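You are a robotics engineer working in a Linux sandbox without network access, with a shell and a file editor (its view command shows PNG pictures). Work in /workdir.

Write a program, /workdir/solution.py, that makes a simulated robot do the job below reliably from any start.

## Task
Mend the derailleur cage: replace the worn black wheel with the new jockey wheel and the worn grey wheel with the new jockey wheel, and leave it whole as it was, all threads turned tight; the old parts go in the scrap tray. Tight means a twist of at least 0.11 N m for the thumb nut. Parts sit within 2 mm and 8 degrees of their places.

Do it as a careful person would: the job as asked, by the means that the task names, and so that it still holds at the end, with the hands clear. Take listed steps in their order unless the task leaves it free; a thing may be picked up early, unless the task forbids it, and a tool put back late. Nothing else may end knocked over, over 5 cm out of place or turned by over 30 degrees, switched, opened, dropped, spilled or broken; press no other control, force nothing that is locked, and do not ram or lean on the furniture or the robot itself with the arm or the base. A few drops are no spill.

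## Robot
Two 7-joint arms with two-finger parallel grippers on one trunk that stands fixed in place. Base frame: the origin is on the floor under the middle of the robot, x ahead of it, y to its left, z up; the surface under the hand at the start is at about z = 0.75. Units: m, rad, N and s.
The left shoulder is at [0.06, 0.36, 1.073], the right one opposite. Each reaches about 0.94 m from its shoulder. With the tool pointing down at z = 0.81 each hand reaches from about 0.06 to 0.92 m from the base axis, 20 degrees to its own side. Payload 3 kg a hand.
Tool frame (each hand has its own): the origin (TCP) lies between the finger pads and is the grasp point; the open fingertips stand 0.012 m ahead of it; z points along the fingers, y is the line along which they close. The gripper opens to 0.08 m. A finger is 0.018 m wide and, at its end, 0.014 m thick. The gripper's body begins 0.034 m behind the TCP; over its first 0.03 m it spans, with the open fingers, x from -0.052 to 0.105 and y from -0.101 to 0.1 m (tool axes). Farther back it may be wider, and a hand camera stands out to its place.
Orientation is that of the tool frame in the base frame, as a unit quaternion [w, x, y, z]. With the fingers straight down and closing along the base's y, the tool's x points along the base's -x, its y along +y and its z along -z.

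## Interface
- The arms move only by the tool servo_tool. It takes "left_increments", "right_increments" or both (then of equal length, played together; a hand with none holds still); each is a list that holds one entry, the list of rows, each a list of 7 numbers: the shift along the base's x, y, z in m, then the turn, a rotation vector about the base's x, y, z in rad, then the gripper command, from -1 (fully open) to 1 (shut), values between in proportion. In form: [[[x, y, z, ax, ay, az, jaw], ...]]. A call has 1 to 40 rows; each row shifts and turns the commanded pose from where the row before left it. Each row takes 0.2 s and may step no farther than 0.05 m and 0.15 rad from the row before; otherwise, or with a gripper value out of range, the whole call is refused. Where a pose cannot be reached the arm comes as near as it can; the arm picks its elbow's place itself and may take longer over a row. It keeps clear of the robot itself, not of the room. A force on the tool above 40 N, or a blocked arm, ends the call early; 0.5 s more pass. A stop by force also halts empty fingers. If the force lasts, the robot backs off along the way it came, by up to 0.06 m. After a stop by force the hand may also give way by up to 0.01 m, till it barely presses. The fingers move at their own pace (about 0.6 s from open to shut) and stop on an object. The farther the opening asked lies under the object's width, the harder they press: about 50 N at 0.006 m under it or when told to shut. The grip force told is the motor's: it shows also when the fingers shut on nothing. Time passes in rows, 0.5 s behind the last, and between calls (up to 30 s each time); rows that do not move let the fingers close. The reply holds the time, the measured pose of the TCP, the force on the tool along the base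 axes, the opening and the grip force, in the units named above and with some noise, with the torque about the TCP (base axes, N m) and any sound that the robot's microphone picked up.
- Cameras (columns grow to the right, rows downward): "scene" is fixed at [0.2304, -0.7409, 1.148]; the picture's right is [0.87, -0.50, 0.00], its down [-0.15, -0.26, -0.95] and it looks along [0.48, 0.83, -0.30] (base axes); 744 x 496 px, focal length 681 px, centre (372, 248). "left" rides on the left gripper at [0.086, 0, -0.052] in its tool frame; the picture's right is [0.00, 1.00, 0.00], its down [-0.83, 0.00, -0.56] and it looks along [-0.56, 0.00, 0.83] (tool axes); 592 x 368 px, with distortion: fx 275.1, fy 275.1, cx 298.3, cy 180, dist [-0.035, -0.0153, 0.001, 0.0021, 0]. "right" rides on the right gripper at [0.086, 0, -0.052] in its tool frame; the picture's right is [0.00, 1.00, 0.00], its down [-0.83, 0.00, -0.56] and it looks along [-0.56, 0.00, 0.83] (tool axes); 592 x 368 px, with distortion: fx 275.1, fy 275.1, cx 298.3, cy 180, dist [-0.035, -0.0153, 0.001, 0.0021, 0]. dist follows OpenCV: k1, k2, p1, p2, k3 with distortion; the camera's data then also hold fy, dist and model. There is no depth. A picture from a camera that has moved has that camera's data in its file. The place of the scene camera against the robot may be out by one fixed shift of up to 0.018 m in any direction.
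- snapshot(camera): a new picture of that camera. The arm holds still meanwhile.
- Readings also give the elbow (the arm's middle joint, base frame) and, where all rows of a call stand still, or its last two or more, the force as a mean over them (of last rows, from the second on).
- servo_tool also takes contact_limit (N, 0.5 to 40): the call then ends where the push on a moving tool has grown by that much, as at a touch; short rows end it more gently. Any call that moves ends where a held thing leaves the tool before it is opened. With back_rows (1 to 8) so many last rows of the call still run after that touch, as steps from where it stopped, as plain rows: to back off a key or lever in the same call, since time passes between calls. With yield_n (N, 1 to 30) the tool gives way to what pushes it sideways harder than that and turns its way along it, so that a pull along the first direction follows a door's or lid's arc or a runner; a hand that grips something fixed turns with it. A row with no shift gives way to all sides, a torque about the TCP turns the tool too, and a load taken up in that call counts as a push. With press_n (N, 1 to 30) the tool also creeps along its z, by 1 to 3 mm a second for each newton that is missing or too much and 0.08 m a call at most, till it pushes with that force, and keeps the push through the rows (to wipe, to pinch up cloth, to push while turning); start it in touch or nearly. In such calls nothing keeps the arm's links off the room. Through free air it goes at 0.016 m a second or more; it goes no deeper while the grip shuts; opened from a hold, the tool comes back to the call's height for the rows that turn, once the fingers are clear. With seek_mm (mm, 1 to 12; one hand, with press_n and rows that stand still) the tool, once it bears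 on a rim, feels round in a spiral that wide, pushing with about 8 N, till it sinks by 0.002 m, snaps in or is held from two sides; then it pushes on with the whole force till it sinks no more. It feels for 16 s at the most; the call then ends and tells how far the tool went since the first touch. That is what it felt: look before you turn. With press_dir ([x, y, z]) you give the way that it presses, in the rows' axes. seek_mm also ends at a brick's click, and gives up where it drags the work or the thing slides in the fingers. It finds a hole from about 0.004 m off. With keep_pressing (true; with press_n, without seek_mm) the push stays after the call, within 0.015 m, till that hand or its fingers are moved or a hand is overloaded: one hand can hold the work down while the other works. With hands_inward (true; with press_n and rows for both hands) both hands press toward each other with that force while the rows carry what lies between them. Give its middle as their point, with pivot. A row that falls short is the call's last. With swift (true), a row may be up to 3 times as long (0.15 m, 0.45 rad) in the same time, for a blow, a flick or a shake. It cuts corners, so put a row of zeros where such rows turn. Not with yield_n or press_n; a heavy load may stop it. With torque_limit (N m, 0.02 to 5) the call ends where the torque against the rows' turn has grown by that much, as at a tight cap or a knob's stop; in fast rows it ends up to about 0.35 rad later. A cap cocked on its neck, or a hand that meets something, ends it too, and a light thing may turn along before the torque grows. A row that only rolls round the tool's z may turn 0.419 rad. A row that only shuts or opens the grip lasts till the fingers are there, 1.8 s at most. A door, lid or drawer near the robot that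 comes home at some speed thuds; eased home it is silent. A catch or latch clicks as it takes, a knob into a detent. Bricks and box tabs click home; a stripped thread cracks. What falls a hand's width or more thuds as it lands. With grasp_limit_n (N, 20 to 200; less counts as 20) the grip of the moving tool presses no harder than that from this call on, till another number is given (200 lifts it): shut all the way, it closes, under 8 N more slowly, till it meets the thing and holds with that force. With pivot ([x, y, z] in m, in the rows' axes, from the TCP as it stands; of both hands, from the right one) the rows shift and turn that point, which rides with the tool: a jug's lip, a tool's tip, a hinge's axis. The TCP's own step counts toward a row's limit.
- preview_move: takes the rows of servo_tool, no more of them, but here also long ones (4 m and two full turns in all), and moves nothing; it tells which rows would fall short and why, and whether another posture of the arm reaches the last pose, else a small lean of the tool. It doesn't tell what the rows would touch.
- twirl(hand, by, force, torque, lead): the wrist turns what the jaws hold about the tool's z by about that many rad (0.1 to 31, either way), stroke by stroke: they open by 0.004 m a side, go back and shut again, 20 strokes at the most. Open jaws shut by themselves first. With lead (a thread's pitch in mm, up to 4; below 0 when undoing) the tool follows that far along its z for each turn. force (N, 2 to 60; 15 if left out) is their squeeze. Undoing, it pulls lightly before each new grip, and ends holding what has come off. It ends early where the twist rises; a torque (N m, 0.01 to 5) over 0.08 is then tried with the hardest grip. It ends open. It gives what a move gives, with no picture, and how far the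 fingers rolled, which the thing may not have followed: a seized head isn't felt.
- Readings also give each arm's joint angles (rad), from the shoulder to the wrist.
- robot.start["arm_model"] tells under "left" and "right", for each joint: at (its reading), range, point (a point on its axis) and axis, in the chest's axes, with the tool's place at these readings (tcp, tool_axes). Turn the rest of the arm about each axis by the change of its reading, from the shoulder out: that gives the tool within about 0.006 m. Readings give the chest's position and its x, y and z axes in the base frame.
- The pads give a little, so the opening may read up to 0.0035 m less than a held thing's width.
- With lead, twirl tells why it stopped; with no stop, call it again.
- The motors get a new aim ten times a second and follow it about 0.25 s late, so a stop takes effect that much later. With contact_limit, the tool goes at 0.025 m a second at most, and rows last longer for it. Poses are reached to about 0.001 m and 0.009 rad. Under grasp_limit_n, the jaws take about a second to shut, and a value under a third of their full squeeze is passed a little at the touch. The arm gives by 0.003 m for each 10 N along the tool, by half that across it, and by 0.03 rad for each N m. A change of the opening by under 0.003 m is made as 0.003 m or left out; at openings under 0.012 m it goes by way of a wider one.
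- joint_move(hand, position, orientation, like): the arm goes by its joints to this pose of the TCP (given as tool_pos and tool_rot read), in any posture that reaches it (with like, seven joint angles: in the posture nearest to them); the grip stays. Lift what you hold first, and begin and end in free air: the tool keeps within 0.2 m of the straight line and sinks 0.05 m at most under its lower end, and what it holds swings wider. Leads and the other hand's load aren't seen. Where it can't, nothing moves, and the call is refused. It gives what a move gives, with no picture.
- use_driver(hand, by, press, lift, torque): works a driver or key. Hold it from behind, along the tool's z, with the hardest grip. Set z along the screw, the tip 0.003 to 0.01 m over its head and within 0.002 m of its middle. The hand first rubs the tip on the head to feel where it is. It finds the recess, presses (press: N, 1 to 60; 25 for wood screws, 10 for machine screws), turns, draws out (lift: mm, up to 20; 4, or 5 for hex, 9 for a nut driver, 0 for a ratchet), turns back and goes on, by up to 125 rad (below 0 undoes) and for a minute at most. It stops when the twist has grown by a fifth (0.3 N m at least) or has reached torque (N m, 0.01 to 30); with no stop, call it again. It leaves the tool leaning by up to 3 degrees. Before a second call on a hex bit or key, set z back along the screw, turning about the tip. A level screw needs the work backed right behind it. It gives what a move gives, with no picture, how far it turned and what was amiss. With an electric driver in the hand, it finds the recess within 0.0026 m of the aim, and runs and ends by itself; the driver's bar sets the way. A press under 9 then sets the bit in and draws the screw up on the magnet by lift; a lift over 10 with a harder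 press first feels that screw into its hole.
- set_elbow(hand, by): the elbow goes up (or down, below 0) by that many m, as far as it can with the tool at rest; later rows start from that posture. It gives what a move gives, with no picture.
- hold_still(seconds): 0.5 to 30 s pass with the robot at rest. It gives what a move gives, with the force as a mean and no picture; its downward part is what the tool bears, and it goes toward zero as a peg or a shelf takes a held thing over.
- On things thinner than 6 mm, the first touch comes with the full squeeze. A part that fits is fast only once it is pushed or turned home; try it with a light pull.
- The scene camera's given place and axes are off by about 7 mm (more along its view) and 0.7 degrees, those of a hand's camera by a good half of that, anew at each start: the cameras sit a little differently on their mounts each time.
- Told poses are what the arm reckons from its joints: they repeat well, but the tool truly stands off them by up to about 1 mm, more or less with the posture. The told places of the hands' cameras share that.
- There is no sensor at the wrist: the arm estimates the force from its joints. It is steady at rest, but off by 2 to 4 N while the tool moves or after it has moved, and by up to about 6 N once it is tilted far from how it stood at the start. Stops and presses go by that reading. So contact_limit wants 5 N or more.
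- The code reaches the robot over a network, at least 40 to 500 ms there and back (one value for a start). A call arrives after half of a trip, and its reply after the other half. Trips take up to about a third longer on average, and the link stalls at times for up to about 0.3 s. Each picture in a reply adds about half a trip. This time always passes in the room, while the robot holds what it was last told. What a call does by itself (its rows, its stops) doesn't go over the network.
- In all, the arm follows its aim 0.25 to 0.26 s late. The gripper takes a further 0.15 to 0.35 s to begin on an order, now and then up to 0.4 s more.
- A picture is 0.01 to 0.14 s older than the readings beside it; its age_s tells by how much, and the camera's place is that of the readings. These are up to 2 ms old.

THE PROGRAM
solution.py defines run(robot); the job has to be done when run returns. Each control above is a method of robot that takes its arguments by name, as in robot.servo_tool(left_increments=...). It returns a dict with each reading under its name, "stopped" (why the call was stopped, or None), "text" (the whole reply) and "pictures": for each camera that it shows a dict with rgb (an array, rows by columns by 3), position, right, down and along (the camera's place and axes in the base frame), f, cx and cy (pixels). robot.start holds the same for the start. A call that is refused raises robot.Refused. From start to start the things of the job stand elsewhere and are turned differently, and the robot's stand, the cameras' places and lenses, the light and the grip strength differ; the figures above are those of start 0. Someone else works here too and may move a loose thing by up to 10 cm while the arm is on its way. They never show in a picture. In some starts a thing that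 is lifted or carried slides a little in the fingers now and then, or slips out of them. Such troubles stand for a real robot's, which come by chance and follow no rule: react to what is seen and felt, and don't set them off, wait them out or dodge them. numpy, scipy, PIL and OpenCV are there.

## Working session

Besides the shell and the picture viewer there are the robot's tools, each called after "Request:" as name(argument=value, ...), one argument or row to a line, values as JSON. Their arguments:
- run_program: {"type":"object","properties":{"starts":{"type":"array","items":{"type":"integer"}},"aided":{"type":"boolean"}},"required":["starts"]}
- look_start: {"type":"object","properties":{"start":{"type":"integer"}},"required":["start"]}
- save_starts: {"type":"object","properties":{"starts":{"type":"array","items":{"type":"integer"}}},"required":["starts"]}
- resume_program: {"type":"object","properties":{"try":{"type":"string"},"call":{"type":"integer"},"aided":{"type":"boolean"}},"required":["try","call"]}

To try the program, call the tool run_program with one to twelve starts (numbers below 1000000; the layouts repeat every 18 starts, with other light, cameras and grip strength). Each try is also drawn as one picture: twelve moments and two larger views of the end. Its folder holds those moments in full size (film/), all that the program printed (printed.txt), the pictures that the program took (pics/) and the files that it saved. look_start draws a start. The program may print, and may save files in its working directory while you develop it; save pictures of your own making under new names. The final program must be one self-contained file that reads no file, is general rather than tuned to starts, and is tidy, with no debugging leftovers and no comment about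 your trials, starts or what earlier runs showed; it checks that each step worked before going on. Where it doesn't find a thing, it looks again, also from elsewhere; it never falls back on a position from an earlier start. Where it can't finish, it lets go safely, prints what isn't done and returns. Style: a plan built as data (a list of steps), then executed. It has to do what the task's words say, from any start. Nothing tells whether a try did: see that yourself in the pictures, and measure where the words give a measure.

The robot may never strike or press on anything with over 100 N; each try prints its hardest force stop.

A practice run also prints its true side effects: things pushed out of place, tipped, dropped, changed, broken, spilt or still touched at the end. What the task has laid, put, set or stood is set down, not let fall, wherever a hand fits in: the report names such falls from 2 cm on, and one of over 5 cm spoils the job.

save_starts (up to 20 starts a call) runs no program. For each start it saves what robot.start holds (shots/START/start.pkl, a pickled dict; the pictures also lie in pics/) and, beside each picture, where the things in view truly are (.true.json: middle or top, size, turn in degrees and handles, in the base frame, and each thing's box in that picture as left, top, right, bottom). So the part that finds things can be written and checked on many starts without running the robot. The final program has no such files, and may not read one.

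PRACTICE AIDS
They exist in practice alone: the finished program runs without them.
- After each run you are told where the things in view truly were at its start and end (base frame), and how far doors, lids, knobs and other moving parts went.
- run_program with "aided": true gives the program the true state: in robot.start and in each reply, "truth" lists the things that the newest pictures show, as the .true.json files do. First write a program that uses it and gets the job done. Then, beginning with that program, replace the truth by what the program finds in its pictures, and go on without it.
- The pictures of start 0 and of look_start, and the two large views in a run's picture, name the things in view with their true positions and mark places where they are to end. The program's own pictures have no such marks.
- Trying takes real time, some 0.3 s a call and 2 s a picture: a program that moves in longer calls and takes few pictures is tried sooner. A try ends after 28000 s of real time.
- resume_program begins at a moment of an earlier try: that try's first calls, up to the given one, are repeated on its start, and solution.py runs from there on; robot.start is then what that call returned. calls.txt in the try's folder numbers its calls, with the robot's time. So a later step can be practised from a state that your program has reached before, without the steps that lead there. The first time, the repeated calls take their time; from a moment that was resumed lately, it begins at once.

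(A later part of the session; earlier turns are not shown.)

```bash
cd /workdir && cat src/30_hand.py src/40_job.py
```

```text
# ---------------------------------------------------------------- moving a hand

DOWN = np.diag([-1.0, 1.0, -1.0, 1.0])      # the tool pointing down, closing along y
TIP = 0.012                                 # the fingertips ahead of the TCP
TWIST = (-3.1, 1.7)                         # how far the wrist rolls, from the camera on the shoulder's side
STRETCH = 0.70                              # the wrist's reach from the shoulder
TRAVEL, HIGH = TABLE + 0.12, TABLE + 0.35   # TCP heights that clear the work, and all else on the table
BODY = grid(np.linspace(-0.052, 0.105, 9), np.linspace(-0.1, 0.1, 11), (-0.034,))


class Link:
    """The robot with its newest readings."""

    def __init__(self, robot):
        self.robot, self.reading = robot, robot.start

    def call(self, control, **arguments):
        """Runs a control and tells why it stopped early, if it did."""
        try:
            self.reading = getattr(self.robot, control)(**arguments)
        except self.robot.Refused as refusal:
            raise Hitch(f"the robot refused a move: {refusal}")
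        return self.reading["stopped"]


class Hand:
    def __init__(self, link, side):
        start = link.reading
        self.link, self.side, self.sign = link, side, 1 if side == "left" else -1
        self.shoulder = start["chest position"] + np.dot(start["arm_model"][side]["point"][0], start["chest axes"])
        self.camera = Camera(start["pictures"][side])
        self.opening, self.load = 0.08, None

    def read(self, what):
        return self.link.reading[f"{self.side}_{what}"]

    @property
    def pose(self):
        return pose(self.read("tool_pos"), Rotation.from_quat(np.roll(self.read("tool_rot"), -1)).as_rotvec())

    def view(self, picture=None):
        picture = picture or self.link.robot.snapshot(camera=self.side)["pictures"][self.side]
        return View(picture, self.camera, self.pose, self.read("gripper_width"), self.load)

    # what the arm can reach

    def bearing(self, tool):
        return float(np.arctan2(*(tool[:3, 3] - self.shoulder)[1::-1]))

    def twist(self, tool):
        middle = np.mean(TWIST)
        return wrap(self.sign * (yaw_of(tool) - self.bearing(tool)) - middle) + middle

    def heading(self, tool):
        return self.bearing(tool) + self.sign * self.twist(tool)

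    def stretch(self, tool):
        flange, along = tool[:3, 3] - 0.207 * tool[:3, 2] - self.shoulder, tool[:3, 2]
        outward = flange - along * (flange @ along)
        return float(norm(flange - 0.088 * outward / norm(outward)))

    def upright(self, x, y, z, twist=0.0):
        """The pose with the fingers down at a point, or as near to it as the arm reaches with ease."""
        way = np.array([x, y]) - self.shoulder[:2]
        tool = level(*(self.shoulder[:2] + way * min(1.0, (STRETCH + 0.05) / norm(way))), z)
        return tool @ level(0, 0, 0, self.bearing(tool) + self.sign * twist) @ DOWN

    def home(self):
        return self.upright(0.35, self.sign * 0.45, HIGH)

    # moves

    def play(self, rows, **options):
        """Plays rows of a shift, a turn and an opening; tells why they stopped early, if they did."""
        rows = [[float(value) for value in (*row[:6], 1 - row[6] / 0.04)] for row in rows]
        for first in range(0, len(rows), 40):
            stopped = self.link.call("servo_tool", **{f"{self.side}_increments": [rows[first:first + 40]]}, **options)
            if self.load and self.read("gripper_width") < 0.004:
                lost, self.load = self.load, None
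                lost.place(level(*lost.pose[:2, 3], TABLE, yaw_of(lost.pose)), None)
                raise Hitch(f"the {lost.name} has left the fingers")
            if stopped:
                return stopped

    def path(self, poses, step=0.035):
        """Rows from where the tool stands through these poses, with the wrist inside its range."""
        rows, start = [], self.pose
        for end in poses:
            shift, spin = end[:3, 3] - start[:3, 3], self.heading(end) - self.heading(start)
            tip = turn_of(inv(level(0, 0, 0, spin) @ start) @ end)
            count = int(max(norm(shift) / step, (abs(spin) + norm(tip)) / 0.135)) + 1
            turned = [level(0, 0, 0, spin * t) @ start @ pose(turn=tip * t) for t in np.linspace(0, 1, count + 1)]
            rows += [(*shift / count, *turn_of(b @ inv(a)), self.opening) for a, b in zip(turned, turned[1:])]
            start = end
        return rows

    def glide(self, *poses):
        stopped = self.play(self.path(poses) + [self.rest()])
        if stopped or norm((self.pose - poses[-1])[:3, 3]) > 0.015:
            raise Hitch(f"the {self.side} hand did not arrive: {stopped or 'it fell short'}")

    def settle(self, target, within=0.0004):
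        """Takes out what the last move left over."""
        for _ in range(3):
            if apart(self.pose, target) < within and abs((self.pose - target)[2, 3]) < 2 * within:
                break
            self.glide(target)

    def feel(self, height, step=0.002):
        """Goes straight up or down to a height, but stops at a touch; tells whether it got there."""
        while True:
            way = height - self.pose[2, 3]
            count = int(abs(way) / step) + 1
            stopped = self.play([self.rest(way / count)] * count, contact_limit=7)
            left = abs(height - self.pose[2, 3])
            if not stopped or left < 0.002:
                return True
            if abs(way) - left < 0.002:
                return False

    def seek(self):
        """Feels round for a hole or stud under the load; tells whether it sank."""
        return bool(self.play([self.rest()] * 3, press_n=6, seek_mm=4, press_dir=[0, 0, -1]))

    def rest(self, rise=0.0):
        return 0, 0, rise, 0, 0, 0, self.opening

    def roll(self, angle):
        """Rows that roll the upright tool anticlockwise, as seen from above."""
        count = int(abs(angle) / 0.4) + 1
        return [(*np.zeros(3), *-self.pose[:3, 2] * angle / count, self.opening)] * count

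    def open(self, opening):
        self.opening = opening
        self.play([self.rest()])

    def shut(self, thing, force=200):
        self.opening = 0.0
        self.play([self.rest()], grasp_limit_n=force)
        if abs(self.read("gripper_width") - thing.kind.width + 0.0005) > 0.003:
            raise Hitch(f"the fingers did not close on the {thing.name}")

    def take_up(self, thing):
        """Notes a thing as held: the fingers centre it between them."""
        thing.place(thing.pose, self)
        across = carry(thing.offset, rim(thing.kind.outline, thing.kind.face)[:, :3])[:, 1]
        thing.offset[1, 3] -= (across.max() + across.min()) / 2
        self.load = thing

    def hull(self, tool, opening):
        """Points on the fingers and on the gripper's body."""
        sides = opening / 2 + np.array([0, 0.007, 0.014])
        return carry(tool, np.vstack([grid((-0.009, 0, 0.009), np.r_[sides, -sides], (TIP,)), BODY]))


# ---------------------------------------------------------------- the job

ALL_ROUND = np.pi / 2 + np.arange(2 * TEETH) * np.pi / TEETH    # tool yaws that pinch a wheel at a tooth's tip
ENDWAYS = (0.0, np.pi)
LEANS = (0.0, 0.15, -0.15, 0.3, -0.3, 0.45, -0.45, 0.6, -0.6)
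GAP = 0.012                 # the open fingers stand this much wider than a part
STROKE = TWIST[1] - TWIST[0]
LEAD = PITCH * STROKE / (2 * np.pi)
LOOKOUTS = [[(0.42, 0.35), (0.42, 0.1), (0.42, -0.15)], [(0.58, 0.0), (0.6, 0.25), (0.55, 0.55), (0.3, 0.55)]]


class Place(NamedTuple):
    host: str
    spots: list             # (u, v) on the host
    height: float
    turns: tuple = ALL_ROUND    # the tool's yaws against the host
    slack: float = 0.002    # how far from a spot a part may sit


SHELF = Place("board", [(-0.06, -0.095), (0.06, -0.095), (0, -0.097), (0, 0.02)], 0.009, slack=0.03)
BARS = Place("board", [(0, -0.052)], 0.021, ENDWAYS, 0.03)
SCRAP = Place("tray", grid((-0.017, 0.017), (-0.02, 0.02), (0,))[:, :2], 0.0075, (-np.pi / 2, np.pi / 2), 0.035)


def on_stud(u, height, turns=ALL_ROUND):
    return Place("cage", [(u, 0)], height, turns)


def things_at_the_start():
    cage, board = Thing("cage", CAGE), Thing("board", BOARD)
    return [cage, board, Thing("tray", TRAY),
            Thing("worn black wheel", WORN_WHEEL, cage, level(-STUD, 0, WHEEL_SEAT)),
            Thing("worn grey wheel", WORN_WHEEL, cage, level(STUD, 0, WHEEL_SEAT)),
            Thing("plate", PLATE, cage, level(0, 0, PLATE_SEAT)),
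            Thing("first nut", NUT, cage, level(-STUD, 0, NUT_SEAT)),
            Thing("second nut", NUT, cage, level(STUD, 0, NUT_SEAT)),
            Thing("first new wheel", NEW_WHEEL, board, level(0.046, 0.084, 0.0165)),
            Thing("second new wheel", NEW_WHEEL, board, level(-0.046, 0.084, 0.0165))]


def hovering(tool):
    """The pose over a tool pose from where the camera sees past the fingers, and these clear the studs."""
    return at_height(tool, max(tool[2, 3] + 0.058, TABLE + STUD_TOP + TIP + 0.006))


def cheapest(options):
    return min(options, key=lambda option: option[0])


class Job:
    def __init__(self, robot):
        self.link = Link(robot)
        self.hands = [Hand(self.link, side) for side in ("left", "right")]
        self.scene = Scene(things_at_the_start())
        self.first_views = [hand.view(robot.start["pictures"][hand.side]) for hand in self.hands]
        self.hand = None
        self.failed_grips = []

    # choosing a hand and a grip

    def cost(self, hand, tool, thing, where):
        """How awkward a tool pose is with a part at a pose: far, twisted, or near to other things."""
        twist, stretch = hand.twist(tool), hand.stretch(tool)
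        if not TWIST[0] <= twist <= TWIST[1] or stretch > STRETCH:
            return np.inf
        points = np.vstack([hand.hull(tool, thing.kind.width + GAP), carry(raised(where, 0.004), thing.kind.sole)])
        solids = self.scene.solids(but=thing)
        gaps = np.maximum(outside(solids, points[:, None]), points[:, 2:] - solids[:, 6]).min(axis=0)
        crowding = (np.clip(2 - gaps / 0.002, 0, None) ** 2).sum()
        return crowding + max(0, (stretch - 0.66) / 0.03) ** 2 + 0.1 * twist ** 2 + 0.2 * abs(twist - hand.twist(hand.pose))

    def best_put(self, hand, tool, thing, place):
        """The cost and the tool pose of the best way to set down a part as that tool pose holds it."""
        host, grip, options = self.scene[place.host].pose, inv(thing.pose) @ tool, []
        for spot in place.spots:
            for turn in place.turns:
                yaw = turn + yaw_of(thing.pose) - yaw_of(tool)
                where = host @ level(*spot, place.height, yaw)
                swapped = thing.kind is PLATE and place.host == "cage" and np.cos(yaw) < 0
                options.append((self.cost(hand, where @ grip, thing, where) + 3 * swapped, where @ grip))
        return cheapest(options)

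    def best_grip(self, thing, place, leans):
        """The hand and the tool pose that suit a part best, both where it lies and where it is to go."""
        kind, where, options = thing.kind, thing.pose, []
        middle = carry(where, (0, 0, kind.face))
        room = middle[2] - self.scene.ground(thing, where, wider=0.06) - 0.0005
        turns = ENDWAYS if kind is PLATE else ALL_ROUND
        for lean in leans:
            depth = np.clip((room - 0.009 * abs(np.sin(lean))) / np.cos(lean), 0.002, kind.depth)
            back = pose(turn=(0, lean, 0)) @ pose((0, 0, TIP - depth)) @ DOWN
            tools = [level(*middle, yaw_of(where) + turn) @ back for turn in turns]
            tried = [sum(np.allclose(tool, failed, atol=0.2) for failed in self.failed_grips) for tool in tools]
            for hand in self.hands:
                costs = [self.cost(hand, tool, thing, where) + 4 * n for tool, n in zip(tools, tried)]
                extra = 6 * abs(lean) + 2 * (hand is not self.hand)
                options += [(costs[i] + self.best_put(hand, tools[i], thing, place)[0] + extra, hand, tools[i])
                            for i in np.argsort(costs)[:2] if costs[i] < np.inf]
        return cheapest(options + [(np.inf, None, None)])

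    # getting there

    def travel(self, target):
        """Goes over the top to a pose. Round the tray, where tall things stand close, the hand does not turn."""
        here, tray = self.hand.pose, self.scene["tray"]
        if apart(here, target) < 0.008 and norm(turn_of(inv(here) @ target)) < 0.35:
            return self.hand.glide(target)
        way = [at_height(m, max(TRAVEL, here[2, 3], target[2, 3])) for m in (here, target)]
        near = [m for m in way if tray.known and apart(m, tray.pose) < 0.1]
        if len(near) == 1:
            shift = (way[0] + way[1] - 2 * near[0])[:3, 3]
            way.insert(1, pose(shift * 0.15 / max(0.15, norm(shift))) @ near[0])
        self.hand.glide(*way, target)

    def view_from(self, tool):
        self.travel(tool)
        return self.hand.view()

    def use(self, hand):
        """Makes a hand the one that works; the other goes out of its way."""
        if self.hand not in (None, hand):
            self.travel(self.hand.home())
        self.hand = hand

    def calibrate(self):
        """Learns how the camera sits on the hand, from views of the cage all round."""
        hand, cage = self.hand, self.scene["cage"]
        hand.opening, hand.camera.error = 0.08, np.zeros(6)
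        if not self.scene.find(cage, [self.view_from(hand.upright(*cage.pose[:2, 3], TRAVEL + 0.08))], 0.15):
            self.search(cage)
        views = [self.view_from(hand.upright(*cage.pose[:2, 3], TRAVEL + 0.02 + 0.04 * (i % 2), twist))
                 for i, twist in enumerate(np.linspace(TWIST[1], TWIST[0], 6))]
        for _ in range(3):
            found = self.scene.measure(cage, views, cage.pose, FLAT + LENS)
            cage.place(found.pose, None)
            self.scene.orient(cage, views)
        if found.agreement < CAGE.sure:
            raise Hitch(f"the views of the {hand.side} camera do not agree")
        hand.camera.calibrated = True

    def search(self, thing):
        """Looks for a thing from higher up and from several sides."""
        hand = self.hand
        for reach, twists in ((0.18, (-0.4, 0.4)), (0.18, (-2.6, -1.8)), (0.3, (0.8, 1.5)), (0.4, (-1.0, -0.3))):
            above = [hand.upright(*thing.pose[:2, 3], TABLE + 0.26, twist) for twist in twists]
            views = [self.view_from(hand.upright(*carry(m, (0.3 * reach, 0, 0)), twist))
                     for m, twist in zip(above, twists)]
            if self.scene.find(thing, views, reach):
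                return
        raise Hitch(f"the {thing.name} is not to be seen")

    def look(self, tool, thing):
        """Finds a thing and what it lies on in two views from over a tool pose, or else searches for it."""
        hand, hover = self.hand, hovering(tool)
        higher = at_height(hover, max(TRAVEL, hover[2, 3] + 0.03))
        aside = min((higher @ pose((0, y, 0)) for y in (-0.045, 0.045)), key=hand.stretch)
        if apart(hover, hand.pose) < 0.01:
            views = [self.view_from(m) for m in (hover, aside)][::-1]
        else:
            views = [self.view_from(m) for m in (aside, hover)]
        if hand.load:
            self.scene.check_hold(hand, views[-1])
        if not self.scene.find(thing, views, 0.15):
            self.search(thing)

    def approach(self, thing, choose):
        """Takes a hand over the tool pose that choose() gives, and looks until the thing is where it was expected."""
        if thing.kind.width and thing.host is None:
            self.search(thing)
        seen = False
        for _ in range(6):
            cost, hand, tool = choose()
            if cost == np.inf:
                raise Hitch(f"the {thing.name} is out of reach")
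            if seen and hand is self.hand:
                self.travel(hovering(tool))
                hand.settle(hovering(tool), 0.001)
                return tool
            self.use(hand)
            if not hand.camera.calibrated:
                self.calibrate()
                continue
            if not hand.load:
                hand.opening = thing.kind.width + GAP
            expected = thing.pose
            self.look(tool, thing)
            seen = norm((thing.pose - expected)[:3, 3]) < 0.015
        raise Hitch(f"the {thing.name} does not keep still")

    # handling a part

    def pick(self, thing, place):
        tool = self.approach(thing, lambda: self.best_grip(thing, place, LEANS))
        hand = self.hand
        self.failed_grips.append(tool)
        hand.feel(tool[2, 3], 0.005)
        if carry(hand.pose, (0, 0, TIP))[2] > carry(thing.pose, (0, 0, thing.kind.face))[2] - 0.001:
            raise Hitch(f"the fingers do not get down to the {thing.name}")
        hand.shut(thing)
        self.lift(thing)
        self.failed_grips.clear()

    def lift(self, thing):
        hand, host, offset = self.hand, thing.host, thing.offset
        hand.take_up(thing)
        if not hand.feel(hand.pose[2, 3] + 0.025, 0.004):
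            hand.load, thing.host, thing.offset = None, host, offset
            raise Hitch(f"the {thing.name} does not come off")

    def put(self, thing, place):
        hand, host = self.hand, self.scene[place.host]

        def choose():
            cost, best = self.best_put(hand, hand.pose, thing, place)
            return cost, hand, best

        tool = self.approach(host, choose)
        threaded = host.kind is CAGE
        ready = raised(tool, STUD_TOP + 0.003 - place.height if threaded else 0.008)
        if hand.feel(ready[2, 3], 0.005) and threaded:
            hand.settle(ready)
        leeway = min(0.006, 0.6 * (STUD_TOP - place.height)) if threaded else 0.012
        for _ in range(4):
            hand.feel(tool[2, 3] - 0.007)
            high = hand.pose[2, 3] - tool[2, 3]
            if high < -0.005:
                raise Hitch(f"there is nothing under the {thing.name}")
            if high < leeway:
                thing.place(tool @ thing.offset, host)
                return self.release()
            if not (threaded and hand.seek()):
                break
            leeway = 0.007
        raise Hitch(f"the {thing.name} does not go down to its place")

    def release(self):
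        """Opens the fingers and draws them off upward."""
        hand = self.hand
        hand.load = None
        hand.open(hand.opening or min(0.08, hand.read("gripper_width") + GAP))
        hand.play([hand.rest(0.015)] * 2)

    def lies_at(self, thing, place):
        """The spot of a place where a part is believed to lie, as a pose against its host; or None."""
        offset = inv(self.scene[place.host].pose) @ thing.pose
        for spot in place.spots:
            if norm(offset[:3, 3] - (*spot, place.height)) < place.slack and tilt_of(offset) < 50 * place.slack:
                return level(*spot, place.height, yaw_of(offset))

    def confirm(self, thing, place):
        """Looks whether a part lies at a place."""
        tool = self.hand.pose
        tool[:3, 3] = carry(thing.pose, (0, 0, thing.kind.face + TIP - thing.kind.depth))
        self.look(tool, thing)
        seat = self.lies_at(thing, place)
        if seat is None:
            raise Hitch(f"the {thing.name} is not at its place")
        host = self.scene[place.host]
        thing.place(host.pose @ seat if host.kind is CAGE else thing.pose, host)

    def straddle(self, nut, place, sense):
        """Sets the open fingers round a nut, wound up for a stroke: anticlockwise 1, clockwise -1."""
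        def choose():
            cost, hand, tool = self.best_grip(nut, place, (0.0,))
            if hand:
                wound = TWIST[0] if sense * hand.sign > 0 else TWIST[1]
                tool = tool @ level(0, 0, 0, hand.sign * (hand.twist(tool) - wound))
            return cost, hand, tool

        tool = self.approach(nut, choose)
        if not self.hand.feel(tool[2, 3], 0.005):
            raise Hitch(f"the fingers do not get down to the {nut.name}")
        self.hand.settle(tool)

    def stroke(self, nut, sense, force, last=False):
        """Turns a nut as far as the wrist goes; unless it is the last stroke, the fingers open and go back."""
        hand = self.hand
        hand.shut(nut, force)
        rows = [hand.rest(min(0, sense * LEAD))] + hand.roll(sense * STROKE) + [hand.rest()]
        if not last:
            hand.opening = NUT.width + GAP
            rows += [hand.rest()] + hand.roll(-sense * STROKE) + [hand.rest(max(0, sense * LEAD))]
        stopped = hand.play(rows)
        if stopped:
            raise Hitch(f"turning the {nut.name} was stopped: {stopped}")
        nut.offset = raised(nut.offset, sense * LEAD)

    # the steps

    def survey(self):
        """Finds the cage, the board and the tray from above."""
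        for hand in reversed(self.hands):
            self.use(hand)
        wanted = [self.scene[name] for name in ("cage", "board", "tray")]
        views, self.first_views = self.first_views, []
        for lookouts in LOOKOUTS:
            views += [self.view_from(level(x, y, HIGH) @ DOWN) for x, y in lookouts]
            wanted = [thing for thing in wanted if not self.scene.discover(thing, views)]
            if not wanted:
                return
        raise Hitch(f"the {wanted[0].name} is not to be seen")

    def undo(self, name):
        """Screws a nut off its stud, and keeps it in the fingers."""
        nut = self.scene[name]
        if nut.host is not self.scene["cage"]:
            return
        self.straddle(nut, SHELF, 1)
        for left in reversed(range(max(2, int((NUT_FREE - nut.offset[2, 3]) / LEAD) + 1))):
            self.stroke(nut, 1, 200, last=not left)
            nut.offset[2, 3] = min(nut.offset[2, 3], NUT_FREE)
        self.lift(nut)

    def bring(self, name, place):
        """Takes a part from wherever it is to a place."""
        thing = self.scene[name]
        if not thing.held and (thing.host is None or self.lies_at(thing, place) is None):
            self.pick(thing, place)
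        if thing.held:
            self.put(thing, place)
        self.confirm(thing, place)

    def tighten(self, name, place):
        """Runs a nut down its stud with a light grip, turns it till the twist rises, and nips it up."""
        nut = self.scene[name]
        self.straddle(nut, place, -1)
        hand = self.hand
        for _ in range(int((nut.offset[2, 3] - NUT_SEAT) / LEAD)):
            self.stroke(nut, -1, 20)
        nut.offset[2, 3] = NUT_SEAT
        seated = hand.upright(*hand.pose[:2, 3], nut.pose[2, 3] + NUT.face + TIP - NUT.depth)
        for torque in (0.16, 0.16, 0.14, 0.12):
            stopped = self.link.call("twirl", hand=hand.side, by=6, lead=PITCH * 1000, torque=torque, force=20)
            hand.glide(seated)
            if "torque asked for" in (stopped or ""):
                break
        else:
            raise Hitch(f"the {nut.name} does not come tight")
        hand.shut(nut)
        hand.play(hand.roll(-0.05) * 6 + [hand.rest()])
        self.release()
        self.confirm(nut, place)

    def withdraw(self):
        """Takes the hand well clear of the work."""
        self.travel(self.hand.home())

    # when a step has gone wrong

    def recover(self, regrip):
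        """Frees the hand. With regrip, its load is set down, to be taken up afresh."""
        hand = self.hand
        if not hand.load:
            return self.release()
        hand.play([hand.rest(0.015)] * 2)
        if regrip:
            self.put(hand.load, BARS if hand.load.kind is PLATE else SHELF)

    def give_up(self):
        hand = self.hand
        for resort in (lambda: self.recover(True), lambda: hand.load and hand.feel(TABLE, 0.004), self.release, self.withdraw):
            try:
                resort()
            except Hitch as hitch:
                print(hitch)


class Step(NamedTuple):
    words: str
    action: object
    arguments: tuple = ()


PLAN = [
    Step("find the cage, the board and the tray", Job.survey),
    Step("undo the first nut", Job.undo, ("first nut",)),
    Step("lay the first nut aside", Job.bring, ("first nut", SHELF)),
    Step("undo the second nut", Job.undo, ("second nut",)),
    Step("lay the second nut aside", Job.bring, ("second nut", SHELF)),
    Step("lay the plate aside", Job.bring, ("plate", BARS)),
    Step("scrap the worn black wheel", Job.bring, ("worn black wheel", SCRAP)),
    Step("fit a new wheel in its place", Job.bring, ("first new wheel", on_stud(-STUD, WHEEL_SEAT))),
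    Step("scrap the worn grey wheel", Job.bring, ("worn grey wheel", SCRAP)),
    Step("fit a new wheel in its place", Job.bring, ("second new wheel", on_stud(STUD, WHEEL_SEAT))),
    Step("put the plate back", Job.bring, ("plate", on_stud(0, PLATE_SEAT, ENDWAYS))),
    Step("set the first nut on its stud", Job.bring, ("first nut", on_stud(-STUD, NUT_FREE))),
    Step("tighten the first nut", Job.tighten, ("first nut", on_stud(-STUD, NUT_SEAT))),
    Step("set the second nut on its stud", Job.bring, ("second nut", on_stud(STUD, NUT_FREE))),
    Step("tighten the second nut", Job.tighten, ("second nut", on_stud(STUD, NUT_SEAT))),
    Step("take the hands clear", Job.withdraw),
]
TRIES = 8


def execute(job, step):
    """Carries out a step, with fresh tries after a hitch; tells whether it was done."""
    for tried in range(TRIES):
        try:
            if tried:
                job.recover(regrip=tried % 2 == 0)
            step.action(job, *step.arguments)
            return True
        except Hitch as hitch:
            print(f"Trying to {step.words}: {hitch}.")
    return False


def run(robot):
    job = Job(robot)
    for number, step in enumerate(PLAN):
        if not execute(job, step):
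            job.give_up()
            print("Not done: " + "; ".join(step.words for step in PLAN[number:]) + ".")
            return
    print("The cage is mended and the worn wheels are in the scrap tray.")
```

```bash
cd /workdir && cat dev/shim.py && cat build.sh summ.sh seg.sh edit.py replay.py && ls runs | tail -30
```

```text
# ================================================================ DEV SHIM
import sys as _sys, pickle as _pickle, time as _time, traceback as _tb, os as _os
np.set_printoptions(precision=4, suppress=True, linewidth=200)
_NAMES = {CAGE: ['rear derailleur'], BOARD: ['jockey wheel board'], TRAY: ['scrap tray'], NUT: ['thumb nut'], PLATE: ['cage plate'],
          NEW_WHEEL: ['new jockey wheel'], WORN_WHEEL: ['worn black wheel', 'worn grey wheel']}
_HALF = {NUT: .005, PLATE: .00125, NEW_WHEEL: .0047, WORN_WHEEL: .0047}
class _D: log = _sys.stdout; rec = None; job = None; fits = []
def _log(*a): print(*a, file=_D.log, flush=True)
def _strip(r):
    r = dict(r); r['pictures'] = {k: dict(p, rgb=cv2.imencode('.png', p['rgb'])[1]) for k, p in (r.get('pictures') or {}).items()}
    return r
def _unstrip(r):
    r = dict(r); r['pictures'] = {k: dict(p, rgb=cv2.imdecode(p['rgb'], 1)) for k, p in r['pictures'].items()}
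    return r
def _load(path):
    out = []
    with open(path, 'rb') as f:
        try:
            while True: out.append(_pickle.load(f))
        except (EOFError, _pickle.UnpicklingError): pass
    return out
class _Rec:
    """Records calls; with past, replays these first."""
    def __init__(self, robot, past=None, save=True):
        self.robot, self.Refused, self.past, self.n, self.t = robot, robot.Refused, past or [], 0, 0.0
        self.start = _unstrip(self.past[0][2]) if past else robot.start
        self.f = open('calls.pkl', 'wb') if save else None
        self.truth = self.start.get('truth'); self.dump(('start', {}, _strip(self.start)))
    def dump(self, x):
        if self.f: _pickle.dump(x, self.f); self.f.flush()
    def __getattr__(self, name):
        def call(**kw):
            self.n += 1
            if self.n < len(self.past):
                n0, kw0, r = self.past[self.n]
                if n0 != name: raise SystemExit(f'replay differs at call {self.n}: {n0} then, {name} now')
                if isinstance(r, str): self.dump((name, kw, r)); raise self.Refused(r)
                r = _unstrip(r)
            else:
                try: r = getattr(self.robot, name)(**kw)
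                except self.Refused as e:
                    self.dump((name, kw, str(e))); _log(f'  #{self.n} {name} REFUSED {e}'); raise
            self.dump((name, kw, _strip(r)))
            if name == 'snapshot':
                self.truth = r.get('truth'); _log(f'  #{self.n} snap {kw["camera"]}'); return r
            if name == 'twirl' and self.truth:
                t = self.snapshot(camera=kw['hand'])['truth']; _log(' after twirl', [(x['centre'], x['yaw']) for x in t if x['name'] == 'thumb nut'])
            side = kw.get('hand') or ('left' if 'left_increments' in kw else 'right'); self.t = r['time_s']
            rows = np.array(kw.get(side + '_increments', [[[0] * 7]])[0]); opts = {k: v for k, v in kw.items() if 'increments' not in k and k != 'hand'}
            m = pose(r[side + '_tool_pos'], Rotation.from_quat(np.roll(r[side + '_tool_rot'], -1)).as_rotvec())
            _log(f"  #{self.n} t{r['time_s']:.0f} {side[0]} {'' if name == 'servo_tool' else name}{len(rows)}r d{np.round(rows[:, :3].sum(0) * 1e3, 1)} a{rows[:, 5].sum():.2f} {opts or ''}"
                 f" -> {m[:3, 3]} yaw{yaw_of(m):.2f} tilt{tilt_of(m):.2f} w{r[side + '_gripper_width']:.4f} F{np.array(r[side + '_force'])} Tz{r[side + '_wrist_torque'][2]} j7 {r[side + '_joint angles'][6]}"
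                 + (f" STOP {r['stopped']}" if r['stopped'] else '') + ''.join(' | ' + l for l in r['text'].split('\n') if l.startswith('sound')))
            return r
        return call
def _versus(thing):
    m = thing.pose; s = f'{m[:3, 3]} yaw{np.degrees(yaw_of(m)):.1f} tilt{np.degrees(tilt_of(m)):.1f}'
    ts = [t for t in _D.rec.truth or [] if t['name'] in _NAMES[thing.kind] and 'centre' in t]
    if ts:
        c = carry(m, (0, 0, _HALF.get(thing.kind, 0)))
        t = min(ts, key=lambda t: norm(np.array(t['centre']) - c)); e = (c - t['centre']) * 1e3
        if thing.kind not in _HALF: e = e[:2]
        s += f" ERR{np.round(e, 1)} dyaw{np.degrees(wrap(yaw_of(m) - np.radians(t['yaw']), thing.kind.period or 7)):.1f} (true yaw{t['yaw']} tilt{t['tilt']})"
    return s
def _wrap(cls, name, after):
    f = getattr(cls, name)
    def g(self, *a, **k):
        t = _time.process_time(); r = f(self, *a, **k); after(self, r, _time.process_time() - t, *a, **k); return r
    setattr(cls, name, g)
def _fits():
    s = ' '.join(_D.fits[-8:]); _D.fits.clear(); return s
_wrap(Scene, 'credit', lambda s, r, t, th, v, F: _D.fits.append(f"{'*' if r else ''}{F.agreement:.2f}/{F.firmness:.0f}"))
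_wrap(Scene, 'locate', lambda s, r, t, th, *a, **k: _log(f" find {th.name}: {'OK' if r else 'FAILED'} {_versus(th)} [{_fits()}] {t:.1f}s"))
_wrap(Scene, 'discover', lambda s, r, t, th, *a: _log(f" discover {th.name}: {_versus(th) if r else 'FAILED'} [{_fits()}] {t:.1f}s"))
_wrap(Scene, 'check_hold', lambda s, r, t, h, v: _log(f" hold {h.load.name}: off{h.load.offset[:3, 3] * 1e3} {_versus(h.load)} {t:.1f}s"))
_wrap(Job, 'calibrate', lambda s, r, t, *a: _log(f" calibrated {s.hand.side} {s.hand.camera.error * 1e3} {_versus(s.scene['cage'])} {t:.1f}s"))
_wrap(Job, 'best_grip', lambda s, r, t, th, *a: _log(f" grip {th.name}: cost {r[0]:.1f} " + (f"{r[1].side} twist{r[1].twist(r[2]):.2f} lean{tilt_of(r[2]):.2f} stretch{r[1].stretch(r[2]):.3f} at{r[2][:3, 3]}" if r[1] else '') + f" {t:.1f}s"))
_execute, _run = execute, run
def print(*a, **k):
    import builtins
    if 'file' in k: return builtins.print(*a, **k)
    builtins.print(*a, **k)
    if _D.log is not _sys.stdout: builtins.print('!!', *a, file=_D.log, flush=True)
def execute(job, step):
    _D.job = job; _log(f'== {step.words} (t{_D.rec.t:.0f})'); return _execute(job, step)
def run(robot):
    _D.log = open('log.txt', 'w')
    past = _load(_RESUME[0])[:_RESUME[1] + 1] if _RESUME else None
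    _D.rec = _Rec(robot, past)
    try: _run(_D.rec)
    except Exception: _log(_tb.format_exc()); raise
    _log(f'== end (t{_D.rec.t:.0f})')
_RESUME = None
#!/bin/sh
# build.sh [dev]
cd /workdir
if [ "$1" = dev ]; then cat src/*.py dev/shim.py > solution.py; else cat src/*.py > solution.py; fi
python -c "import ast;ast.parse(open('solution.py').read())" && wc -l solution.py
#!/bin/sh
# summ.sh RUNPREFIX : the notable lines of each log
cd /workdir
for d in runs/$1*; do echo "--- $d $(tail -1 $d/log.txt | cut -c1-40)"; python - $d <<'P'
import sys,re
step=''; last=None; nip=None
for l in open(sys.argv[1]+'/log.txt'):
    l=l.rstrip()
    if l.startswith('  #'): n=l.split()[0]
    if l.startswith('=='): step=l[3:]
    show=None
    if l.startswith('!!') and 'mended' not in l or 'FAILED' in l or 'REFUSED' in l or 'Error' in l: show=re.sub(r'\(true yaw[^)]*\)','',l)[:150]
    elif 'seek_mm' in l: show='seek '+re.search(r'-> (\[.*?\])',l)[1]+(l.split('hand): ')[-1][:40] if 'STOP' in l else ' timeout')
    elif 'STOP' in l and 'changed by as much' not in l and 'twirl' not in l: show=l.split('STOP')[1][:140]
    elif 'sound' in l: show=l[l.index('sound'):][:100]
    elif 'after twirl' in l: nip=eval(l[13:])
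    elif nip and ' find ' in l and 'nut' in l and 'true yaw' in l:
        p=[float(x) for x in re.search(r'\[(.*?)\]',l)[1].split()]; y=min(nip,key=lambda t:(t[0][0]-p[0])**2+(t[0][1]-p[1])**2)[1]
        print('   nip',round((y-float(re.search(r'true yaw(\S+)',l)[1])+180)%360-180),'deg'); nip=None
    elif (m:=re.search(r'(find|hold) .*ERR\[(.*?)\]',l)) and 'board' not in l and max(abs(float(x)) for x in m[2].split())>2.2 and int(n[1:])>22: show=re.sub(r'\(true yaw[^)]*\)','',l)[:150]
    if show: print('  ',n,show)
P
done
#!/bin/sh
# seg.sh RUN FROM TO
awk -v a=$2 -v b=$3 '/^  #/{n=substr($1,2)+0} n>=a&&n<=b' /workdir/runs/$1/log.txt | sed -E "s/\{'contact_limit': 7\}/CL/; s/stopped in row ([0-9]+) \((left|right) hand\): /r\1 /; s/the force on the tool changed.*/touch/; s/\{'grasp_limit_n': ([0-9]+)\}/G\1/; s/\{'press_n[^}]*\}/SEEK/; s/ Tz[-0-9.]+//; s/ a-?0.00 / /; s/ +/ /g; s/\(true yaw/(/" | cut -c1-${4:-190}
def sub(p,*pairs):
    p='/workdir/'+p; s=open(p).read()
    for a,b in pairs:
        if isinstance(a,tuple):
            i=s.index(a[0]); j=s.index(a[1],i) if a[1] else len(s); s=s[:i]+b+s[j:]
        else:
            assert s.count(a)==1,(p,a,s.count(a)); s=s.replace(a,b)
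    open(p,'w').write(s)
"""replay.py RUN [own]: replays a recorded try through the current sources (or its own solution.py)."""
import sys,glob
def setup(run,own=False):
    G={}
    src=open(f'/workdir/runs/{run}/solution.py').read() if own else ''.join(open(f).read() for f in sorted(glob.glob('/workdir/src/*.py')))+open('/workdir/dev/shim.py').read()
    open('/workdir/tmp/replayed.py','w').write(src)
    G['__name__']='__main__'; exec(compile(src,'/workdir/tmp/replayed.py','exec'),G)
    class Dead:
        class Refused(Exception): pass
        def __getattr__(s,n): raise SystemExit('end of record')
    past=G['_load'](f'/workdir/runs/{run}/calls.pkl')
    return G,Dead(),past
def upto(run,n,own=False,quiet=True):
    G,dead,past=setup(run,own)
    if quiet: G['_D'].log=open('/dev/null','w')
    G['_D'].rec=G['_Rec'](dead,past[:n+1],False)
    try: G['_run'](G['_D'].rec)
    except SystemExit as e: print('stopped:',e,G['_D'].rec.n)
    G['_D'].log=sys.stdout
    return G,G['_D'].job,past
if __name__=='__main__':
    upto(sys.argv[1],10**6,len(sys.argv)>2,False)
003_start0
004_start0
004_start4
005_start0
005_start10
005_start4
006_start0
006_start10
006_start14
006_start15
006_start3
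006_start4
007_start0
007_start10
007_start14
007_start15
007_start3
007_start4
008_start0
008_start2
008_start7
008_start9
009_start1
009_start11
009_start13
009_start15
009_start16
009_start2
009_start5
009_start7
```

```bash
cd /workdir && cat collect.py holds.py data.py t14.py fake.py; ls tmp | head -50; nproc
```

```text
import replay,copy,sys
def collect(run,own=True,names=None):
    """(call, name, found, scene copy before, views) for each find of a try."""
    G,dead,past=replay.setup(run,own); D=G['_D']; D.log=open('/dev/null','w'); out=[]
    key='locate' if hasattr(G['Scene'],'locate') else 'find'; f=getattr(G['Scene'],key)
    def find(s,th,views,*a):
        before={n:(t.host.name if isinstance(t.host,G['Thing']) else None if t.host is None else 'hand',t.pose.copy() if t.known else None) for n,t in s.things.items()}
        r=f(s,th,views,*a)
        if not names or th.name in names: out.append(dict(n=D.rec.n,name=th.name,ok=r,before=before,after=th.pose.copy(),truth=D.rec.truth,
            views=[dict(picture=v.picture,tool=v.tool,error=v.camera.error.copy(),white=v.camera.white,clear=v.clear>0,past=v.past_fingers>0) for v in views]))
        return r
    setattr(G['Scene'],key,find); D.rec=G['_Rec'](dead,past,False)
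    try: G['_run'](D.rec)
    except SystemExit as e: print(e)
    return out
if __name__=='__main__':
    import pickle
    for run in sys.argv[1:]: pickle.dump(collect(run),open(f'tmp/c_{run}.pkl','wb'))
import replay,sys,pickle,numpy as np
from numpy.linalg import inv,norm
for run in sys.argv[1:]:
    G,dead,past=replay.setup(run,True); D=G['_D']; D.log=open('/dev/null','w'); out=[]
    f=G['Hand'].view
    def view(h,*a):
        v=f(h,*a); th=h.load
        if th and D.rec.truth:
            ts=[t for t in D.rec.truth if t['name'] in G['_NAMES'][th.kind] and 'centre' in t]
            t=min(ts,key=lambda t:norm(np.array(t['centre'])-h.pose[:3,3])) if ts else None
            if t:
                c=G['carry'](inv(h.pose),t['centre']); b=G['carry'](h.taken,(0,0,G['_HALF'][th.kind]))
                out.append(dict(n=D.rec.n,name=th.name,picture=v.picture,tool=v.tool,error=v.camera.error.copy(),white=v.camera.white,width=h.read('gripper_width'),taken=h.taken,true=c,tilt=t['tilt'],yaw=t['yaw']))
                if norm(c-b)>.0015 or t['tilt']>1.5+np.degrees(G['tilt_of'](h.pose)): print(run,D.rec.n,th.name,'taken',np.round(b*1e3,1),'slid',np.round((c-b)*1e3,1),'tilt',t['tilt'],'w',h.read('gripper_width'))
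        return v
    G['Hand'].view=view
    G['_wrap'](G['Hand'],'take_up',lambda h,r,t,th:setattr(h,'taken',th.offset.copy()))
    D.rec=G['_Rec'](dead,past,False)
    G['print']=lambda *a,**k:None
    try: G['_run'](D.rec)
    except SystemExit as e: print(e)
    pickle.dump(out,open(f'tmp/h_{run}.pkl','wb'))
import pickle,glob,sys,time
src=''.join(open(f).read() for f in sorted(glob.glob('/workdir/src/*.py'))); open('/workdir/tmp/replayed.py','w').write(src); exec(compile(src,'/workdir/tmp/replayed.py','exec'))
np.set_printoptions(precision=4,suppress=True,linewidth=200)
class H: pose=np.eye(4)
def rebuild(c):
    sc=Scene(things_at_the_start())
    for n,(host,m) in c['before'].items():
        if m is not None: sc[n].place(m,H() if host=='hand' else host and sc[host])
    vs=[]
    for d in c['views']:
        cam=Camera.__new__(Camera); cam.white,cam.error=d['white'],d['error'].copy()
        v=View(d['picture'],cam,d['tool'],0.0); v.clear,v.past_fingers=d['clear'].astype(np.float32),d['past'].astype(np.float32); vs.append(v)
    return sc,vs
def cases(runs,names=None):
    for run in runs:
        for c in pickle.load(open(f'/workdir/tmp/c_{run}.pkl','rb')):
            if not names or any(n in c['name'] for n in names): c['run']=run; yield (c,*rebuild(c))
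from data import *
KI={'nut':NUT,'plate':PLATE,'new wheel':NEW_WHEEL,'worn':WORN_WHEEL}; HALF={NUT:.005,PLATE:.00125,NEW_WHEEL:.0047,WORN_WHEEL:.0047}
ag=[]; ms=Scene.measure
def measure(*a): r=ms(*a); ag.append(r.agreement); return r
Scene.measure=measure
for run in sys.argv[1:]:
  for d in pickle.load(open(f'tmp/h_{run}.pkl','rb')):
    K=[k for n,k in KI.items() if n in d['name']][0]; h=H(); h.pose=d['tool']; th=h.load=Thing(d['name'],K,h,d['taken'].copy())
    cam=Camera.__new__(Camera); cam.white,cam.error=d['white'],d['error']; v=View(d['picture'],cam,d['tool'],d['width'],th); ag.clear(); t=time.time()
    Scene([th]).check_hold(h,v); b=carry(d['taken'],(0,0,HALF[K])); a=carry(th.offset,(0,0,HALF[K]))
    if norm(a-b)>0 or norm(d['true']-b)>.0015 or max(ag)<K.sure+.05: print(run,d['n'],d['name'],'slid',np.round((d['true']-b)*1e3,1),'est',np.round((a-b)*1e3,1),'tilt',round(tilt_of(inv(d['taken'])@th.offset),2),round(max(ag),2),round(time.time()-t,1))
"""A kinematic stand-in robot with mocked sight: catches plain bugs, checks the paths."""
import pickle,sys,glob,numpy as np
from lay import truth
src=''.join(open(f).read() for f in sorted(glob.glob('/workdir/src/*.py')))+open('/workdir/dev/shim.py').read()
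open('tmp/replayed.py','w').write(src); exec(compile(src,'tmp/replayed.py','exec'))
HULL=np.vstack([grid(np.linspace(-0.052,0.105,5),np.linspace(-.1,.1,5),(-.034,-.1)),grid((0.07,.115),(-.03,.03),(-.03,-.08)),grid((-.06,.06),(-.06,.06),(-.2,)),grid((0,),(-.05,.05),(.012,))])
class Fake:
    class Refused(Exception): pass
    def __init__(s,S):
        s.start=pickle.load(open(f'shots/{S}/start.pkl','rb')); s.r=dict(s.start,pictures={}); s.T=truth(S); s.near=9; s.hands=9; s.where=None
        s.m={h:pose(s.r[h+'_tool_pos'],Rotation.from_quat(np.roll(s.r[h+'_tool_rot'],-1)).as_rotvec()) for h in('left','right')}
    def snapshot(s,camera): return {'pictures':{camera:s.start['pictures'][camera]},'stopped':None,'text':''}
    def twirl(s,**k): s.r['time_s']+=15; return dict(s.r,stopped='the twist at the wrist rose to the torque asked for')
    def servo_tool(s,left_increments=None,right_increments=None,**k):
        h='left' if left_increments else 'right'; rows=(left_increments or right_increments)[0]; m=s.m[h].copy(); stop=None
        assert 1<=len(rows)<=40
        for row in rows:
            assert norm(row[:3])<=.05 and -1<=row[6]<=1,row
            assert norm(row[3:6])<=.15 or (norm(row[3:6])<=.419 and not any(row[:3])),row
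            if 'contact_limit' in k and abs(row[2])<=.002 and sum(x[2] for x in rows)<0 and row is rows[0]: m[2,3]+=.007; stop='touch'
            m[:3,3]+=row[:3]; m[:3,:3]=pose(turn=row[3:6])[:3,:3]@m[:3,:3]
            s.r['time_s']+=max(.2,norm(row[:3])/.025 if 'contact_limit' in k else 0)
            P=carry(m,HULL)
            for t in s.T.get('derailleur leaflet',[]):
                L=carry(inv(level(*t['centre'][:2],.75,np.radians(t['yaw']))),P); d=np.max([np.abs(L[:,0])-.21,np.abs(L[:,1])-.097,L[:,2]-.265,(L[:,2]*.193-(L[:,1]+.097)*.265)/.328],axis=0).min()
                if d<s.near: s.near=d; s.where=(_D.rec.n,h)
            Q=carry(s.m['left' if h=='right' else 'right'],HULL); s.hands=min(s.hands,norm(P[:,None]-Q,axis=2).min())
        s.m[h]=m; w=(1-row[6])*.04
        for th in _D.job.scene.things.values():
            if th.kind.width and th.known and (th.held or norm(carry(th.pose,(0,0,th.kind.face))-carry(m,(0,0,.008)))<.012 and not any(x.load for x in _D.job.hands)):
                if w<.001 and (th.kind is not WORN_WHEEL or _D.job.scene['plate'].host is not _D.job.scene['cage']): w=max(w,th.kind.width)
        s.r['time_s']+=.9
        s.r.update({h+'_tool_pos':list(m[:3,3]),h+'_tool_rot':list(np.roll(Rotation.from_matrix(m[:3,:3]).as_quat(),1)),h+'_gripper_width':w})
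        return dict(s.r,stopped=stop)
def disc_(self,thing,views):
    ts=F.T.get(_NAMES[thing.kind][0],[{'centre':[.70,.26],'yaw':-118}]); thing.place(level(*ts[0]['centre'][:2],TABLE,np.radians(ts[0]['yaw'])),None); return True
Scene.discover=disc_; Scene.locate=lambda *a:True; Scene.orient=Scene.check_hold=lambda *a:None
Scene.measure=lambda s,t,v,g,*a:Fit(g,np.zeros(6),1,100)
class V:
    def __init__(s,p,c,tool,*a): s.tool=tool
View=V
for S in map(int,sys.argv[1:]):
    F=Fake(S); _D.log=open(f'tmp/fake{S}.txt','w'); _D.rec=_Rec(F,None,False); _strip=lambda r:r
    _run(_D.rec); print(S,'t',round(_D.rec.t),'calls',_D.rec.n,'leaflet',round(F.near,3),F.where,'hands',round(F.hands,3),flush=True)
005_start0.png
005_start10.png
005_start4.png
a.png
a.txt
b.png
b.txt
c_008_start0.pkl
c_008_start9.pkl
cal.pkl
f
fake0.txt
fake1.txt
fake10.txt
fake11.txt
fake12.txt
fake13.txt
fake14.txt
fake15.txt
fake16.txt
fake17.txt
fake2.txt
fake3.txt
fake4.txt
fake5.txt
fake6.txt
fake7.txt
fake8.txt
fake9.txt
h_008_start0.pkl
h_008_start9.pkl
left0.png
left1.png
m.png
m2.png
o.txt
replay.txt
replayed.py
right0.png
right1.png
sc0.png
sc1.png
sc2.png
v_005_start0_00.png
v_005_start0_01.png
v_005_start0_02.png
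v_005_start0_03.png
v_005_start0_04.png
v_005_start0_05.png
v_005_start0_06.png
2
```

```bash
cd /workdir && sh summ.sh 009_start13; sh summ.sh 009_start16; cat runs/009_start13/printed.txt | head -20; ls runs/009_start13 | head
```

```text
--- runs/009_start13 == end (t434)
   #135 !! Trying to scrap the worn black wheel: the left hand did not arrive: it fell short.
   #137 !! Trying to scrap the worn black wheel: the left hand did not arrive: it fell short.
   #142  hold worn black wheel: off[-0.2282 -0.4412  8.1007] [0.5855 0.2706 0.8373] yaw10.4 tilt0.1 ERR[-7.5 -5.4  1. ] dyaw-5.6  0.5s
   #157 !! Trying to scrap the worn black wheel: the left hand did not arrive: it fell short.
   #159 !! Trying to scrap the worn black wheel: the left hand did not arrive: it fell short.
   #179 !! Trying to scrap the worn black wheel: the left hand did not arrive: it fell short.
   #181 !! Trying to scrap the worn black wheel: the left hand did not arrive: it fell short.
   #201 !! Trying to scrap the worn black wheel: the left hand did not arrive: it fell short.
   #203 !! Trying to scrap the worn black wheel: the left hand did not arrive: it fell short.
   #208  hold worn black wheel: off[ 0.3558 -0.4348 10.2455] [0.5844 0.2715 0.8353] yaw10.3 tilt0.2 ERR[-4.6 -3.4  2. ] dyaw-0.7  0.5s
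   #217 !! Not done: scrap the worn black wheel; fit a new wheel in its place; scrap the worn grey wheel; fit a new wheel in its place; put the plate back; se
--- runs/009_start16 == end (t529)
   #176  hold first new wheel: off[0.2501 0.4288 8.7006] [0.6655 0.0252 0.8638] yaw-146.2 tilt0.3 ERR[ 4.5 -9.8  0.5] dyaw-8.2  0.5s
   #184 seek [0.6666 0.0285 0.8225]it sank and bears again, or is held from
   #192 !! Trying to fit a new wheel in its place: the first new wheel is not at its place.
   #201 !! Trying to fit a new wheel in its place: the fingers do not get down to the first new wheel.
   #209 !! Trying to fit a new wheel in its place: the fingers do not get down to the first new wheel.
   #219 !! Trying to fit a new wheel in its place: the fingers do not get down to the first new wheel.
   #228 !! Trying to fit a new wheel in its place: the fingers do not get down to the first new wheel.
   #237  stopped in row 1 (left hand): the force on the tool passed its limit at 40 N (the readings are from after the stop); the commanded pose is 
   #237 !! Trying to fit a new wheel in its place: the fingers did not close on the first new wheel.
   #247 !! Trying to fit a new wheel in its place: the fingers do not get down to the first new wheel.
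   #256 !! Trying to fit a new wheel in its place: the fingers do not get down to the first new wheel.
   #261 !! Not done: fit a new wheel in its place; scrap the worn grey wheel; fit a new wheel in its place; put the plate back; set the first nut on its stud;
Trying to scrap the worn black wheel: the left hand did not arrive: it fell short.
Trying to scrap the worn black wheel: the left hand did not arrive: it fell short.
Trying to scrap the worn black wheel: the left hand did not arrive: it fell short.
Trying to scrap the worn black wheel: the left hand did not arrive: it fell short.
Trying to scrap the worn black wheel: the left hand did not arrive: it fell short.
Trying to scrap the worn black wheel: the left hand did not arrive: it fell short.
Trying to scrap the worn black wheel: the left hand did not arrive: it fell short.
Trying to scrap the worn black wheel: the left hand did not arrive: it fell short.
Not done: scrap the worn black wheel; fit a new wheel in its place; scrap the worn grey wheel; fit a new wheel in its place; put the plate back; set the first nut on its stud; tighten the first nut; set the second nut on its stud; tighten the second nut; take the hands clear.
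calls.pkl
calls.txt
film
film.png
log.txt
pics
printed.txt
solution.py
```

```bash
cd /workdir && for s in 1 2 5 7 11 13 15 16; do python holds.py 009_start$s; done 2>&1 | tail -80
```

```text
009_start1 155 first new wheel taken [ 0.4 -0.4  3.9] slid [-0.8  0.6 -1.3] tilt 3 w 0.0479
009_start1 157 first new wheel taken [ 0.4 -0.4  3.9] slid [-1.5  0.7 -0.8] tilt 3 w 0.0479
009_start2 135 worn black wheel taken [0.2 0.5 3.5] slid [ 0.2 -2.   0. ] tilt 0 w 0.0465
009_start5 53 first nut taken [0.1 0.  9.5] slid [-0.8 -0.  -1.4] tilt 1 w 0.0159
009_start5 136 worn black wheel taken [-0.2 -0.4  3.5] slid [-1.5  1.9  0. ] tilt 0 w 0.0465
009_start5 138 worn black wheel taken [-0.2 -0.4  3.5] slid [-1.7  1.1 -0.5] tilt 0 w 0.0465
009_start5 158 first new wheel taken [-0.5 -0.4  3.8] slid [ 0.1  1.7 -0.3] tilt 0 w 0.0477
009_start5 183 worn grey wheel taken [ 0.1 -0.4  4.9] slid [-1.2  1.7 -0.1] tilt 0 w 0.0465
009_start5 185 worn grey wheel taken [ 0.1 -0.4  4.9] slid [-0.7  1.4 -0.1] tilt 0 w 0.0465
009_start5 205 second new wheel taken [ 0.4 -0.4  5.1] slid [ 0.2  1.5 -0.1] tilt 1 w 0.0477
009_start5 207 second new wheel taken [ 0.4 -0.4  5.1] slid [ 0.2  0.8 -1.3] tilt 0 w 0.0477
009_start7 153 worn black wheel taken [-0.2  0.4  4.7] slid [ 0.6 -1.4 -0. ] tilt 0 w 0.0466
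009_start11 87 second nut taken [0.1 0.  7.9] slid [-1.5  0.6  0.7] tilt 1 w 0.016
009_start11 196 worn grey wheel taken [-0.1 -0.4  3.4] slid [1.5 0.4 0.4] tilt 0 w 0.0464
009_start11 269 first nut taken [ 0.2 -0.  10.4] slid [-0.2  1.6 -0.1] tilt 0 w 0.016
009_start11 271 first nut taken [ 0.2 -0.  10.4] slid [-0.4  1.5 -0.6] tilt 0 w 0.016
009_start13 140 worn black wheel taken [-0.2 -0.4  3.4] slid [-9.2 -0.   0.9] tilt 2 w 0.0456
009_start13 142 worn black wheel taken [-0.2 -0.4  3.4] slid [-9.3  0.1  1. ] tilt 2 w 0.0456
009_start13 162 worn black wheel taken [ 0.3 -0.4  7.9] slid [-1.7  0.9  0.5] tilt 0 w 0.0464
009_start13 164 worn black wheel taken [ 0.3 -0.4  7.9] slid [-2.1  0.5  0. ] tilt 0 w 0.0464
009_start13 186 worn black wheel taken [-0.1 -0.4  7.8] slid [-2.1  0.8  0.3] tilt 1 w 0.0464
009_start13 206 worn black wheel taken [ 0.3 -0.4  7.6] slid [-6.2  0.4  0.2] tilt 5 w 0.0464
009_start13 208 worn black wheel taken [ 0.3 -0.4  7.6] slid [-5.7  0.2 -0.1] tilt 5 w 0.0464
009_start15 48 first nut taken [-0.   0.   8.3] slid [-0.3 -0.8  1.9] tilt 1 w 0.0158
009_start15 50 first nut taken [-0.   0.   8.3] slid [-0.1 -0.1  1.8] tilt 1 w 0.0158
009_start15 92 second nut taken [ 0.6 -0.   8.2] slid [-1.1 -0.6  0.8] tilt 1 w 0.0161
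009_start15 200 second new wheel taken [-0.2  0.4  3.8] slid [-1.1 -1.1 -1.1] tilt 0 w 0.0478
009_start16 153 worn black wheel taken [-0.6  0.4  3.6] slid [ 1.1 -1.2  0. ] tilt 0 w 0.0464
009_start16 174 first new wheel taken [0.2 0.4 4. ] slid [ 9.6 -0.4  0.3] tilt 0 w 0.0462
009_start16 176 first new wheel taken [0.2 0.4 4. ] slid [10.7 -1.3  0.5] tilt 0 w 0.0462
```

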